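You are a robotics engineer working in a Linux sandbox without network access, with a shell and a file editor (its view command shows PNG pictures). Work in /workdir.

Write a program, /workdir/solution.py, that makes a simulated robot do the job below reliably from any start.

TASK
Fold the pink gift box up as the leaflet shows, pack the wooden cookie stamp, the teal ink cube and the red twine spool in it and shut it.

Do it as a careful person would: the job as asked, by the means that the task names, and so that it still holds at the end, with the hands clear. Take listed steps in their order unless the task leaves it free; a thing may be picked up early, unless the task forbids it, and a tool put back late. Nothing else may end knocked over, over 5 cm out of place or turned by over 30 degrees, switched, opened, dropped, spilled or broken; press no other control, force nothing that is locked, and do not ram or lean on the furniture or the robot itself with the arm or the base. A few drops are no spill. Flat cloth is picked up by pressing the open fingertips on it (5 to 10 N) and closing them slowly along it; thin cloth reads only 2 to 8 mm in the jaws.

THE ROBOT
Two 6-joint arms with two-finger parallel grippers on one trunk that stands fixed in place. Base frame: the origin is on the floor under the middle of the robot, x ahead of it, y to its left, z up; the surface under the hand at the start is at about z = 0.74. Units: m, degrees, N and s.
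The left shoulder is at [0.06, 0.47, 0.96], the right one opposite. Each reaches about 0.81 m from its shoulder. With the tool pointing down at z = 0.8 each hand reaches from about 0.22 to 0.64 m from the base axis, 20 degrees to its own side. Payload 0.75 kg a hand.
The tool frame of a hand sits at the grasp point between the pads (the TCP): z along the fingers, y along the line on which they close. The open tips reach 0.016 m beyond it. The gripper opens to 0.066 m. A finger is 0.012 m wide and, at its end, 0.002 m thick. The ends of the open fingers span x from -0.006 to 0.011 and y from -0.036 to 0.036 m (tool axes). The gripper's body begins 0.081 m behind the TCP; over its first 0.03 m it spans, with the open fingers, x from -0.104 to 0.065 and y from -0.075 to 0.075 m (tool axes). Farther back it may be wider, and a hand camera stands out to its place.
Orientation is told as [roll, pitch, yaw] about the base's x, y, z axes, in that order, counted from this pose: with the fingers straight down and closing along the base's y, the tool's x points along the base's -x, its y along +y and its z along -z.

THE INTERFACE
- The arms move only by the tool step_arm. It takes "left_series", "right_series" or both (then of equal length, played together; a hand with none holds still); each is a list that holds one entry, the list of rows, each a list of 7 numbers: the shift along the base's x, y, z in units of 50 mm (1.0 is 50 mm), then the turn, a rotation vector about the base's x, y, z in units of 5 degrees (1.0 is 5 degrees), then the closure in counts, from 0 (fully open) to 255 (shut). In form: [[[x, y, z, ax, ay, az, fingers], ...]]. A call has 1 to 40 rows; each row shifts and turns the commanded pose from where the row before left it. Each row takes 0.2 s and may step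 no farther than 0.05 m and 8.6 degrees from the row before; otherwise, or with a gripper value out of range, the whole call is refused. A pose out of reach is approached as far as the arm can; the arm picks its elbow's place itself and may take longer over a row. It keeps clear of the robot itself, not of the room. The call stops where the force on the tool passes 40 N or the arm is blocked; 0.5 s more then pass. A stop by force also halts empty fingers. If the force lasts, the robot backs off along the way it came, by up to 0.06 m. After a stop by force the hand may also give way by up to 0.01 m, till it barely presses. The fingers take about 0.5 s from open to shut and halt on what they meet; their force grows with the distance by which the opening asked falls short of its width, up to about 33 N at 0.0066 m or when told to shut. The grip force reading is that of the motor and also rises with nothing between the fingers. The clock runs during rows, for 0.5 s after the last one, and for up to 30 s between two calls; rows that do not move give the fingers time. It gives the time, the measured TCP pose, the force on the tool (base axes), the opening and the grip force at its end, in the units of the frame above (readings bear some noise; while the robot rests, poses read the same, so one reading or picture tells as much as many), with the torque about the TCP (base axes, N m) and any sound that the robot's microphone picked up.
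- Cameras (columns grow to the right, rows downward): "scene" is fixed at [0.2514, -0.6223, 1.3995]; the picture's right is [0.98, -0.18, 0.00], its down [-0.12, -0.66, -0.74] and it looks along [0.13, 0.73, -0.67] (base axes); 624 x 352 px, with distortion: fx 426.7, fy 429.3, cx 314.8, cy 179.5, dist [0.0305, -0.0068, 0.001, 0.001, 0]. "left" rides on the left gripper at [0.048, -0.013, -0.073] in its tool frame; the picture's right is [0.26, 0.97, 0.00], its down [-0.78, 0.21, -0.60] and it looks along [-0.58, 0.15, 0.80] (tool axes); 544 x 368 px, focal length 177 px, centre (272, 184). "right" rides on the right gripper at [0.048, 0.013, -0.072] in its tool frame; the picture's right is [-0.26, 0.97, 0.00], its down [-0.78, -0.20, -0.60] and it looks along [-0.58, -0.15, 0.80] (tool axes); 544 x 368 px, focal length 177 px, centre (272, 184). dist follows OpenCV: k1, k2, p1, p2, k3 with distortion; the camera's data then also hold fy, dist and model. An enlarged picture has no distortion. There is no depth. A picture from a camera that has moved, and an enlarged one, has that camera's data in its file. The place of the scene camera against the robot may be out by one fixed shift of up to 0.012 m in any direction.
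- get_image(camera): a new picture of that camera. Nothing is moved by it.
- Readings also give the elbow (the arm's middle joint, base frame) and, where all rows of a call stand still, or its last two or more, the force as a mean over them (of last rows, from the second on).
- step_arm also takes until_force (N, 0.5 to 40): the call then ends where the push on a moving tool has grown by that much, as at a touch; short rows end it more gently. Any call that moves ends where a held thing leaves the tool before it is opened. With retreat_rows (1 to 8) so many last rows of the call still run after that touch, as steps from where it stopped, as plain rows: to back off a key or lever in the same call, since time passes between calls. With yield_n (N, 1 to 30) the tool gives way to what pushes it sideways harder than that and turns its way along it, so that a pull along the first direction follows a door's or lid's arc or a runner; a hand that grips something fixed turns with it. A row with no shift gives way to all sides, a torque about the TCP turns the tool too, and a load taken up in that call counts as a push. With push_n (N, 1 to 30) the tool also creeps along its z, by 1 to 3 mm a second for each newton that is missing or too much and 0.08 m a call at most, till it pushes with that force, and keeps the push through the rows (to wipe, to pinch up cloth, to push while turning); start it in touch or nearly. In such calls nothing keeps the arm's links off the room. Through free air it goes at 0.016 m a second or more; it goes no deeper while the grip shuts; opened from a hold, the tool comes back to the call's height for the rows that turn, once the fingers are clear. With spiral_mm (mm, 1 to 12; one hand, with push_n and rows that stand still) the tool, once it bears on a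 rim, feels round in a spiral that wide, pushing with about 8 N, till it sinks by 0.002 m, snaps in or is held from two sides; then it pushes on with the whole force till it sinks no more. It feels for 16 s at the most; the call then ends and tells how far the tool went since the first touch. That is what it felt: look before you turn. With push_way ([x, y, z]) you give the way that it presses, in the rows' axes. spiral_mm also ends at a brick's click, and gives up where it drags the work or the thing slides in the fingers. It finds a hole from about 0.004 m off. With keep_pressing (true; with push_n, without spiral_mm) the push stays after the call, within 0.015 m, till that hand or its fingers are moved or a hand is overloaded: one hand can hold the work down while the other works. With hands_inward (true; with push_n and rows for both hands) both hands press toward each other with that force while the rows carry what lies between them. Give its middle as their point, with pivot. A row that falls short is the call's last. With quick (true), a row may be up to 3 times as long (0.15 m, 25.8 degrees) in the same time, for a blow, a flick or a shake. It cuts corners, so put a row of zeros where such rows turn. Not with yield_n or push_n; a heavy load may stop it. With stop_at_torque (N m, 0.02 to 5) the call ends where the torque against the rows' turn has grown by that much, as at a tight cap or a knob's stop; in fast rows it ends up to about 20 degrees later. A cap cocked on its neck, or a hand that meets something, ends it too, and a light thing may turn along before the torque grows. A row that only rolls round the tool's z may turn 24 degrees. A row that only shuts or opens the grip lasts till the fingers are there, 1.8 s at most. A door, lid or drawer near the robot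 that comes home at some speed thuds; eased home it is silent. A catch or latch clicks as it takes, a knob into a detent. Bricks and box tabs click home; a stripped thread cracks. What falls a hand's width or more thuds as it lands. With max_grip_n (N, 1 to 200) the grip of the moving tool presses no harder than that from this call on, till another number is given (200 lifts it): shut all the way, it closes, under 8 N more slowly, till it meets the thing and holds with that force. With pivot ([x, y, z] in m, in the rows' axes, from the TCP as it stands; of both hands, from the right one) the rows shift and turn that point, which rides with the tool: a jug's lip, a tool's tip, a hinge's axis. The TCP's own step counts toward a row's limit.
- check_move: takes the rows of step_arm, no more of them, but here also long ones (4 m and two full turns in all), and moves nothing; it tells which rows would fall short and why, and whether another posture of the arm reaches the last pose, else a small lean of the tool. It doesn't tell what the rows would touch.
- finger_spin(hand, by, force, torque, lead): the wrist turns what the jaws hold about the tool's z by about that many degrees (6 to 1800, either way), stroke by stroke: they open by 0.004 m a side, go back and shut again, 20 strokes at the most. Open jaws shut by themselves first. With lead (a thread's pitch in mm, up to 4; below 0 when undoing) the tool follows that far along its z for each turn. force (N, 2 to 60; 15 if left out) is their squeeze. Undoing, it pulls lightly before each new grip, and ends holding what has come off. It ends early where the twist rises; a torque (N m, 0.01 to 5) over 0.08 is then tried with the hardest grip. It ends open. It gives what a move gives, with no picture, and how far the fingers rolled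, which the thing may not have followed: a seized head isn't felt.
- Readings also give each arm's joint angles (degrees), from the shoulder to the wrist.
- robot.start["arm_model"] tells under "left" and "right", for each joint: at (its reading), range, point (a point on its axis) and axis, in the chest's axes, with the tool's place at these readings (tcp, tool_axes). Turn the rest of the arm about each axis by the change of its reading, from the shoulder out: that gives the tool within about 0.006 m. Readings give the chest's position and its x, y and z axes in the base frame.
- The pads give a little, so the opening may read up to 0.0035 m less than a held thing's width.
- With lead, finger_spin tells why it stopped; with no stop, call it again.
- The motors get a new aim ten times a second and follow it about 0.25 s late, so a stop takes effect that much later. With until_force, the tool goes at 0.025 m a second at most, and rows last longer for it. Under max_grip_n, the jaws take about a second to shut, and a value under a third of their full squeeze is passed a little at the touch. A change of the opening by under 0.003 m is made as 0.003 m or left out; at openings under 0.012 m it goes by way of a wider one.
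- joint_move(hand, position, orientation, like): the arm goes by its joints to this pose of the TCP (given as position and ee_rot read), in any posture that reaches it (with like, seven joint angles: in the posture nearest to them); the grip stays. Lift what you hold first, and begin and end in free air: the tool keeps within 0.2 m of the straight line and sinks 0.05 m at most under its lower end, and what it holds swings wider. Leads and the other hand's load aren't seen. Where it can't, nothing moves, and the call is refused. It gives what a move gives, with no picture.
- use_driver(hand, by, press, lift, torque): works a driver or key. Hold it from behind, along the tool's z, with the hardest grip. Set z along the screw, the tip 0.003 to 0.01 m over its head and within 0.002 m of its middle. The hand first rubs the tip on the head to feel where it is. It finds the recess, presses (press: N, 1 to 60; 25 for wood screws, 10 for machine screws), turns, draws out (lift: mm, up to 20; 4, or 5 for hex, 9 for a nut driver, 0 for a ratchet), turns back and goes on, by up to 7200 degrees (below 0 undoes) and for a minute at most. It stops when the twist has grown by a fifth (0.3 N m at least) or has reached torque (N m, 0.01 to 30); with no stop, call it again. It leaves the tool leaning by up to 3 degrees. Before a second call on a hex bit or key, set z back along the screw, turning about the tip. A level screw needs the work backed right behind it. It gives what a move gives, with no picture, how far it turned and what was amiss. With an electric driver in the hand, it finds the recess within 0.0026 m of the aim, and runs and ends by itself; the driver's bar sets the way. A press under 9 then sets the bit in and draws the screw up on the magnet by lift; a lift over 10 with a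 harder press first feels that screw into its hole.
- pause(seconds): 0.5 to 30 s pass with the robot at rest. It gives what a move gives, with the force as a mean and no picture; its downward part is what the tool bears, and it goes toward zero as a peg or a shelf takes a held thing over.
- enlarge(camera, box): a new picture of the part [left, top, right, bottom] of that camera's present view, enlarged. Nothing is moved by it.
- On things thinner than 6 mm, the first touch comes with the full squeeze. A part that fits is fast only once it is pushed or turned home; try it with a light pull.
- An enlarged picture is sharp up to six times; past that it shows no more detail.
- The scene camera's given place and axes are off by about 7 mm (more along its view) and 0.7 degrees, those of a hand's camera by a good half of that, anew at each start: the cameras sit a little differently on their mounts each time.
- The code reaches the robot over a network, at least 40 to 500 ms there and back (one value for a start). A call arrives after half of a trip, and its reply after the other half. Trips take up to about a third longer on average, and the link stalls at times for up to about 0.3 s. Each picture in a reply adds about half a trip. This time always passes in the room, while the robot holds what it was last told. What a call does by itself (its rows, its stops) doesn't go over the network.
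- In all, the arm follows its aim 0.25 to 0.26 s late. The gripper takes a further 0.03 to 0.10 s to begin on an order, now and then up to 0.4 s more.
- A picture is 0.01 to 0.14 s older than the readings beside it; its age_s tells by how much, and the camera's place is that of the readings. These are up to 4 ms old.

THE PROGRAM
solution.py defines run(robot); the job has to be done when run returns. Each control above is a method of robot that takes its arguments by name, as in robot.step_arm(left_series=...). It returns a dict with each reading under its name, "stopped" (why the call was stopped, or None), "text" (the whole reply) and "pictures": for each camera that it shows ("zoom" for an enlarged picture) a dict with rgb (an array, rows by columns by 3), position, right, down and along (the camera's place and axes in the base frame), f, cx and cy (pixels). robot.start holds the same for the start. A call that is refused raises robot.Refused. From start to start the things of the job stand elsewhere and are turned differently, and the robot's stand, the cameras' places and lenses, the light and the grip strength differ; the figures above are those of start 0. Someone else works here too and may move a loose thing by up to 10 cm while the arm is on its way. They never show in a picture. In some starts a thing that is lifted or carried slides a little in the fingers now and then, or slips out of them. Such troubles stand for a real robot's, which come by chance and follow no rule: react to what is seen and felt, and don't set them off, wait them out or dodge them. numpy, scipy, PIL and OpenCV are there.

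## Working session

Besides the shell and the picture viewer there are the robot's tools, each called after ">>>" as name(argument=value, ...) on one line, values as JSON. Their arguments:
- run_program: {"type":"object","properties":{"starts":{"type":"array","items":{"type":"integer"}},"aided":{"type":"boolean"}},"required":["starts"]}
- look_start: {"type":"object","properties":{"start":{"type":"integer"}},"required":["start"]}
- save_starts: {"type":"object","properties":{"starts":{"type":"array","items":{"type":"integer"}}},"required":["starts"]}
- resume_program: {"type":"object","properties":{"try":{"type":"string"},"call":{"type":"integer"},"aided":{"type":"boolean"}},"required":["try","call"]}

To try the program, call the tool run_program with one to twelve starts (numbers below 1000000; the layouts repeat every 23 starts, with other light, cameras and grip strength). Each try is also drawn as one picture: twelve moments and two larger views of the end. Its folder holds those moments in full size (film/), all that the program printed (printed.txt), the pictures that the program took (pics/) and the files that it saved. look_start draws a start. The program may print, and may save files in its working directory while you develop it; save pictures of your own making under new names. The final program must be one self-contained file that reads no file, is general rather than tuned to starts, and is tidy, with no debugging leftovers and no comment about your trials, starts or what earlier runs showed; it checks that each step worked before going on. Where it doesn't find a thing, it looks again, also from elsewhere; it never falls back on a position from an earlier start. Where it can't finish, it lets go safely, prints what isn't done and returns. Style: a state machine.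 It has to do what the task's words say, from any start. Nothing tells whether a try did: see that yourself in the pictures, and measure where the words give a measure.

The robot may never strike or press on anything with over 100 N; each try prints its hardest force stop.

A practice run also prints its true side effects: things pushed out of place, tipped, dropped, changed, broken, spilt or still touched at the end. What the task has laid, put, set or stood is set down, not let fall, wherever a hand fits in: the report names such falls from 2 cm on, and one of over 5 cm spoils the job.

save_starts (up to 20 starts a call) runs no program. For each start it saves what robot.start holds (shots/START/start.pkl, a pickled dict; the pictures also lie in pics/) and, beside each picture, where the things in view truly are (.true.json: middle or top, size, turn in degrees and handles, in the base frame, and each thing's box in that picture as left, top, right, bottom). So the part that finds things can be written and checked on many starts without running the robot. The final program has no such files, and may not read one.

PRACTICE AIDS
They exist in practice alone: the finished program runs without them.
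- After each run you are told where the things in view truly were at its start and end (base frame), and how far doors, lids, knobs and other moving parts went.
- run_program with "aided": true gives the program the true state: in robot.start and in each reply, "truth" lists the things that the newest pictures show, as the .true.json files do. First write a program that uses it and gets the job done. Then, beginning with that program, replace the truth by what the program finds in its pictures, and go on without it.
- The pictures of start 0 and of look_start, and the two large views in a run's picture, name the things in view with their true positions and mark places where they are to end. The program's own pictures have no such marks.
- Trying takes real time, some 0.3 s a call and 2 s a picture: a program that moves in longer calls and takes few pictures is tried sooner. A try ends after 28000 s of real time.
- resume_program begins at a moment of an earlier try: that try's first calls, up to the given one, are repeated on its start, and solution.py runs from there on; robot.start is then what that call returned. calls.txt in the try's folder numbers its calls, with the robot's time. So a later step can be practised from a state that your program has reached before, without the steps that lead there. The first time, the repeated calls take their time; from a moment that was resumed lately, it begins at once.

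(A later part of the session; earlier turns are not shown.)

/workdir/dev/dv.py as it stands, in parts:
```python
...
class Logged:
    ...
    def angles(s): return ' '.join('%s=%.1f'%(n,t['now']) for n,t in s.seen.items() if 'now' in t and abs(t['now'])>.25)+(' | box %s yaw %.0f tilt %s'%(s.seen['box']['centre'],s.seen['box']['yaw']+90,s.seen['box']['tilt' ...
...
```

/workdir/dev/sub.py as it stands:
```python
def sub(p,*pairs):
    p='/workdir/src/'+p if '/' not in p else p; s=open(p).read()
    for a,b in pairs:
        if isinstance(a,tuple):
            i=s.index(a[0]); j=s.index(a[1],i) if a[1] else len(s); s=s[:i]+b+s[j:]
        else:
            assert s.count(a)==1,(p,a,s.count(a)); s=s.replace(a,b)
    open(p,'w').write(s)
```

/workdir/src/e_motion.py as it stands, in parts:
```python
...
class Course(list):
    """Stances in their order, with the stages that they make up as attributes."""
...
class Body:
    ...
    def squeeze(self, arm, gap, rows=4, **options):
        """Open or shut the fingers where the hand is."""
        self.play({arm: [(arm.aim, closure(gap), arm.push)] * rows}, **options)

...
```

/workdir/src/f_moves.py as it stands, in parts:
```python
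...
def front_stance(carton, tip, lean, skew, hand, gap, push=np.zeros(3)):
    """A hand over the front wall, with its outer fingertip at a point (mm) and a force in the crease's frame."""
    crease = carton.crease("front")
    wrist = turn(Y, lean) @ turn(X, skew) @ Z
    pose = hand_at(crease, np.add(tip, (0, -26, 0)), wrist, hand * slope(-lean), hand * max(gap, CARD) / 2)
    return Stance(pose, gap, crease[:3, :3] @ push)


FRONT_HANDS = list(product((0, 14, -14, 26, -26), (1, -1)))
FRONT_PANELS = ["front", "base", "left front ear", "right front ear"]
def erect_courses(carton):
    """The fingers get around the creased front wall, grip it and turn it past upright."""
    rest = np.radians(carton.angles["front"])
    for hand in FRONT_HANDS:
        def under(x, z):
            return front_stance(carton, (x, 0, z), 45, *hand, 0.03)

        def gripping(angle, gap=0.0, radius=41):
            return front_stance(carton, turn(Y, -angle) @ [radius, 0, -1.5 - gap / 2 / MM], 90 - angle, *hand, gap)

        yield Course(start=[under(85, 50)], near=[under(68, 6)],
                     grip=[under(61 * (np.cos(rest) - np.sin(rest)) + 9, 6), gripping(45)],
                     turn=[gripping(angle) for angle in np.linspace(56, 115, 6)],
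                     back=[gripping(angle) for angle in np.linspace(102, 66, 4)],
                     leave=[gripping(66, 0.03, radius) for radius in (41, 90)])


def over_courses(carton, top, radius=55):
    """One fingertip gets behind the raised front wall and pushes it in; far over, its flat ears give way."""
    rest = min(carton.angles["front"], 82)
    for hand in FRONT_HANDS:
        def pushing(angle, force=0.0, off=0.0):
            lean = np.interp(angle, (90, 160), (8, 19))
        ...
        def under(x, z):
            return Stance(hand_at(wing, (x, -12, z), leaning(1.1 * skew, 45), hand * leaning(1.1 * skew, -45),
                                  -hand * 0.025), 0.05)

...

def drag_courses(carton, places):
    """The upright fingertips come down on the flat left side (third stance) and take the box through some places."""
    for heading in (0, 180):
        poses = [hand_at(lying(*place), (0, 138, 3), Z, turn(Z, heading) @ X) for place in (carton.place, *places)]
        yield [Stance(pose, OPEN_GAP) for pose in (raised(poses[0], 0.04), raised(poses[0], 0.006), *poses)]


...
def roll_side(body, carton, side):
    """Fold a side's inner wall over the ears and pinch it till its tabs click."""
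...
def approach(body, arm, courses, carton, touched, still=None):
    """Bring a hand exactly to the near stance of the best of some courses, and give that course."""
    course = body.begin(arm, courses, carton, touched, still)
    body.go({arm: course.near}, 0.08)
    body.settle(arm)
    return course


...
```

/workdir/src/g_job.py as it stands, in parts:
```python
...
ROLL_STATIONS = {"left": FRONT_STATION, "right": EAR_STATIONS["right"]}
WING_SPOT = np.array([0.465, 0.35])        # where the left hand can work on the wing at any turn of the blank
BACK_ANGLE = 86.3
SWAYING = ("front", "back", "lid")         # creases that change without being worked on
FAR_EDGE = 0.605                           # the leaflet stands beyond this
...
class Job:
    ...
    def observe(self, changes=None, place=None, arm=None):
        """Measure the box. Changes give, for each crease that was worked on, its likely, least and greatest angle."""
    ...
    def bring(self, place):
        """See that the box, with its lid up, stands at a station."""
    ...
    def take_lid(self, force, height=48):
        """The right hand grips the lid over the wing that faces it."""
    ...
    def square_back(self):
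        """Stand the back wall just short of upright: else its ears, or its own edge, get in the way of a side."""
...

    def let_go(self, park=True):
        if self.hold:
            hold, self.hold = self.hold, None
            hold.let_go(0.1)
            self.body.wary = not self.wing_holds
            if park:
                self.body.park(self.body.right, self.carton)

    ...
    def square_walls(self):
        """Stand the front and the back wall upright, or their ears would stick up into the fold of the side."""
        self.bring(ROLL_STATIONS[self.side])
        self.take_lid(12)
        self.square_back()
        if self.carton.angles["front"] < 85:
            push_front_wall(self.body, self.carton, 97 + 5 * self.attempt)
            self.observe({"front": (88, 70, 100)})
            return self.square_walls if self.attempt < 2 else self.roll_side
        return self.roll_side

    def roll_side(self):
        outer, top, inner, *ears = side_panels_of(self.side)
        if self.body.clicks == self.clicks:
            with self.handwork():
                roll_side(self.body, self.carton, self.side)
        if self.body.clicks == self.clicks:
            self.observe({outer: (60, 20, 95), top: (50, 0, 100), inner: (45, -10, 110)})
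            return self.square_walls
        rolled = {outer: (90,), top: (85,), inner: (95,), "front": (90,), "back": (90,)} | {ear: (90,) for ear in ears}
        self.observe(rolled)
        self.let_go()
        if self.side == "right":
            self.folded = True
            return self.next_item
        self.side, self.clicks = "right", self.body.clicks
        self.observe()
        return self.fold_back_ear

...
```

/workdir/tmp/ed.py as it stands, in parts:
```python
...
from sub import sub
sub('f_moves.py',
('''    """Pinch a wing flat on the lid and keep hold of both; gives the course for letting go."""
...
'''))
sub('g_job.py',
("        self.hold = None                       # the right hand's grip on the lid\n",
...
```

```bash
cd /workdir; python3 - <<'P'
import sys; sys.path.insert(0,'dev')
from sub import sub
sub('f_moves.py',
('''FRONT_HANDS = list''','''def front_grip(carton, hand, angle, gap=0.0, radius=41):
    """A hand in the plane of the front wall at an angle, with a finger on each side."""
    return front_stance(carton, turn(Y, -angle) @ [radius, 0, -1.5 - gap / 2 / MM], 90 - angle, *hand, gap)


FRONT_HANDS = list'''),
('''        def gripping(angle, gap=0.0, radius=41):
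            return front_stance(carton, turn(Y, -angle) @ [radius, 0, -1.5 - gap / 2 / MM], 90 - angle, *hand, gap)

        yield Course(start=[under(85, 50)], near=[under(68, 6)],
                     grip=[under(61 * (np.cos(rest) - np.sin(rest)) + 9, 6), gripping(45)],
                     turn=[gripping(angle) for angle in np.linspace(56, 115, 6)],
                     back=[gripping(angle) for angle in np.linspace(102, 66, 4)],
                     leave=[gripping(66, 0.03, radius) for radius in (41, 90)])
''','''        yield Course(start=[under(85, 50)], near=[under(68, 6)],
                     grip=[under(61 * (np.cos(rest) - np.sin(rest)) + 9, 6), front_grip(carton, hand, 45)],
                     turn=[front_grip(carton, hand, angle) for angle in np.linspace(56, 115, 6)],
                     back=[front_grip(carton, hand, angle) for angle in np.linspace(102, 66, 4)],
                     leave=[front_grip(carton, hand, 66, 0.03, radius) for radius in (41, 90)])


def astride_courses(carton, angle):
    """The open fingers come down astride the raised front wall."""
    for hand in FRONT_HANDS:
        yield Course(start=[front_grip(carton, hand, angle, 0.05, 100)], near=[front_grip(carton, hand, angle, 0.05, 50)])
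'''),
('''def drag_courses(''','''def stand_front_wall(body, carton, angle):
    """Close the fingers on the front wall where it is to stand; near upright, its crease keeps it there."""
    arm = body.left
    course = approach(body, arm, astride_courses(carton, angle), carton, FRONT_PANELS)
    body.squeeze(arm, 0, 6, max_grip_n=10)
    body.squeeze(arm, 0.03, 3)
    body.go({arm: course.start}, 0.1)


def drag_courses('''))
sub('g_job.py',
("BACK_ANGLE = 86.3\n","BACK_ANGLE, FRONT_ANGLE = 86.3, 87.5       # how these walls stand while the first side is folded over them\n"),
('''    def let_go(self, park=True):''','''    def square_front(self):
        """The same for the front wall. For the second side, the first holds both walls."""
        aim = FRONT_ANGLE
        for _ in range(4):
            if self.side == "right" or abs(self.carton.angles["front"] - FRONT_ANGLE) < 2.3:
                break
            stand_front_wall(self.body, self.carton, aim)
            aim += FRONT_ANGLE - self.observe({"front": (FRONT_ANGLE, 70, 100)})["front"]

    def let_go(self, park=True):'''),
(('''        """Stand the front and the back wall upright, or their''','''    def roll_side(self):'''),
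'''        self.bring(ROLL_STATIONS[self.side])
        self.take_lid(12)
        self.square_back()
        self.square_front()
        return self.roll_side

'''))
P
grep -n "square_walls$" runs/094_start99/trace.txt; sed -n '/^def truth/,/^def /p;/^def gauge_of/,/^def /p;/^class Logged/,/^def /p' dev/dv.py | head -70; cat dev/rollx.py | head -40
```

```text
38:[319 667s] square_walls
41:[336 704s] square_walls
class Logged:
    def __init__(s,robot): s.r=robot; s.start=robot.start; s.Refused=robot.Refused; s.log=[('start',{},robot.start)]; s.T={}; s.n=0; s.note(robot.start)
    def note(s,r):
        s.seen={SHORT(t['name']):t for t in r.get('truth',[])}; s.T.update(s.seen)
    def __getattr__(s,name):
        def f(**kw):
            r=getattr(s.r,name)(**kw); s.log.append((name,kw,r)); s.n+=1; s.note(r)
            if r.get('stopped'): print('  [%d]'%s.n,r['stopped'].split(';')[0].replace('stopped in ','')[:90])
            if 'out of reach' in r.get('text',''): print('  [%d] REACH'%s.n,r['text'].split('out of reach')[1].split('(')[1].split('\n')[0][:80])
            for k in r:
                if k=='heard' and type(s.r).__name__!='Fake': print('  [%d] SOUND'%s.n,k,r[k])
            return r
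        return f
    def angles(s): return ' '.join('%s=%.1f'%(n,t['now']) for n,t in s.seen.items() if 'now' in t and abs(t['now'])>.25)+(' | box %s yaw %.0f tilt %s'%(s.seen['box']['centre'],s.seen['box']['yaw']+90,s.seen['box']['tilt']) if 'box' in s.seen else '')
    def save(s): pickle.dump(s.log,open('log.pkl','wb'))
def zoom_at(B,sc,P,size):
def truth(R,gauge=None):
    ang={n:R.T[tname(n)]['now'] for n in PANELS if n!='base' and tname(n) in R.T}
    b=R.seen.get('box',R.T['box']); c=Carton([0,0,0],ang); names=[n for n in PANELS if tname(n) in R.seen and all(p is None or tname(p) in R.seen for p in chain_of(n))]
    if len(names)<3: x=np.r_[b['centre'][:2],np.radians(b['yaw']+90)]
    else:
        A=np.array([apply(c.panel(n),np.r_[CENTRES[n],0]*MM)[:2] for n in names]); W=np.array([R.seen[tname(n)]['centre'][:2] for n in names])
        a,w=A-A.mean(0),W-W.mean(0); yaw=np.arctan2((a[:,0]*w[:,1]-a[:,1]*w[:,0]).sum(),(a*w).sum())
        x=np.r_[W.mean(0)-rotation([0,0,yaw])[:2,:2]@A.mean(0),yaw]
    if gauge is not None:
        x=np.r_[apply(gauge,[x[0],x[1],0])[:2],x[2]+np.arctan2(gauge[1,0],gauge[0,0])]
    return Carton(x,ang)
def chain_of(n):
def gauge_of(R,place): return lying(*place)@inverse(truth(R).base)
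def brief(R):
import sys,os; sys.path.insert(0,'/workdir/dev')
import dv
from dj import *
JOB=[]
def note(body,tag):
    T=body.robot.seen; a=body.left
    print(tag,*['%.1f'%(T[tname(n)]['now']) for n in('left top','left inner','front','back') if tname(n) in T],'F%.0f'%a.force[2],'g%.1f'%(a.gap*1e3),'z%.1f/%.1f'%((a.pose[2,3]-TABLE)*1e3,(a.target[2,3]-TABLE)*1e3),'t%d'%T['box']['tilt'] if 'box' in T and T['box']['tilt'] else '')
def experiment(robot,resume,seat,before=None):
    def roll_side(body, carton, side):
        if before: before(body)
        arm, clicks = body.left, body.clicks
        course = body.travel(arm, roll_courses(carton, side), carton, side_panels_of(side))
        body.go({arm: course.near}, 0.06)
        body.settle(arm)
        body.go({arm: course.push + course.fold}, 0.04, max_grip_n=200); note(body,'fold')
        hand,twist=min(product((1,-1),(0,7,-7)),key=lambda o:apart(side_stance(carton,side,on_inner(90,180,42),-2,course.seat[0].gap,1,*o).pose,course.seat[0].pose)[1])
        def at(lean,d=41):
            l=np.radians(-lean); gap=(9.5+d*np.sin(abs(l)))/np.cos(l)
            return side_stance(carton,side,np.array([-8,0,63.1-d*np.cos(l)-gap*np.sin(l)]),lean,gap*MM,1,hand,twist).pose
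        seat(body,arm,course,at,lambda: body.clicks>=clicks+2)
        body.press(arm, 0 * Z)
        body.squeeze(arm, 0.035, 3,max_grip_n=200); note(body,'open')
        raise KeyboardInterrupt
    dv.roll_side=roll_side
    def prepare(J): JOB[:]=[J]
    def stop(s,t): raise KeyboardInterrupt
    DevJob.recover=stop
    try: play(robot,resume=resume,prepare=prepare)
    except KeyboardInterrupt: pass
```

```bash
cd /workdir && ls src dev keep && wc -l src/*.py && cat dev/build.sh && cat solution.py | head -30
```

```text
dev:
__pycache__
ang.py
at.py
bench.py
blockeval.py
blockshow.py
build.sh
calls.py
centres.pkl
contact.py
crop.py
dj.py
doubts.py
drift.py
dry.py
dv.py
edge.py
errs.py
faults.py
geo.py
hist.py
itemeval.py
lab.py
lag.py
layouts.pkl
moves.py
ot.py
oteval.py
parts.py
pinches.py
prefold.py
relay.py
rolls.py
rollx.py
routes.py
rowchk.py
seq.sh
show.py
stations.py
stretch.py
stub.py
stub_faults.py
sub.py
tabplot.py
tabs.py
tip.py
topv.py
trays.pkl
vis0.py
vt.py
white.py
wingchk.py

keep:
solution_090.py
solution_093.py
src_067
src_075
src_083
src_084
src_086
src_087
src_088
src_089
src_091

src:
a_geometry.py
b_arm.py
c_blank.py
d_vision.py
d_witems.py
e_motion.py
f_moves.py
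g_job.py
   100 src/a_geometry.py
   167 src/b_arm.py
   139 src/c_blank.py
   301 src/d_vision.py
   165 src/d_witems.py
   295 src/e_motion.py
   681 src/f_moves.py
   562 src/g_job.py
  2410 total
#!/bin/bash
cd /workdir; python3 - <<'P'
import glob,re
s='\n\n'.join(open(f).read().strip('\n')+'\n' for f in sorted(glob.glob('src/[a-x]_*.py')))
open('solution.py','w').write(s)
P
python3 -m py_compile solution.py && wc -l solution.py
def run(robot):
    seen={t['name']:t for t in robot.start.get('truth',[])}
    print({k:v for k,v in robot.start.items() if k.endswith(('position','ee_rot','ft_force','finger_gap')) and 'chest' not in k})
    for c in ('left','right','scene'):
        r=robot.get_image(camera=c); seen.update({t['name']:t for t in r.get('truth',[])})
    print('; '.join('%s %.1f'%(n[14:],t['now']) for n,t in seen.items() if 'now' in t)); print({k:seen.get('pink gift box',{}).get(k) for k in('centre','yaw','tilt')})
```

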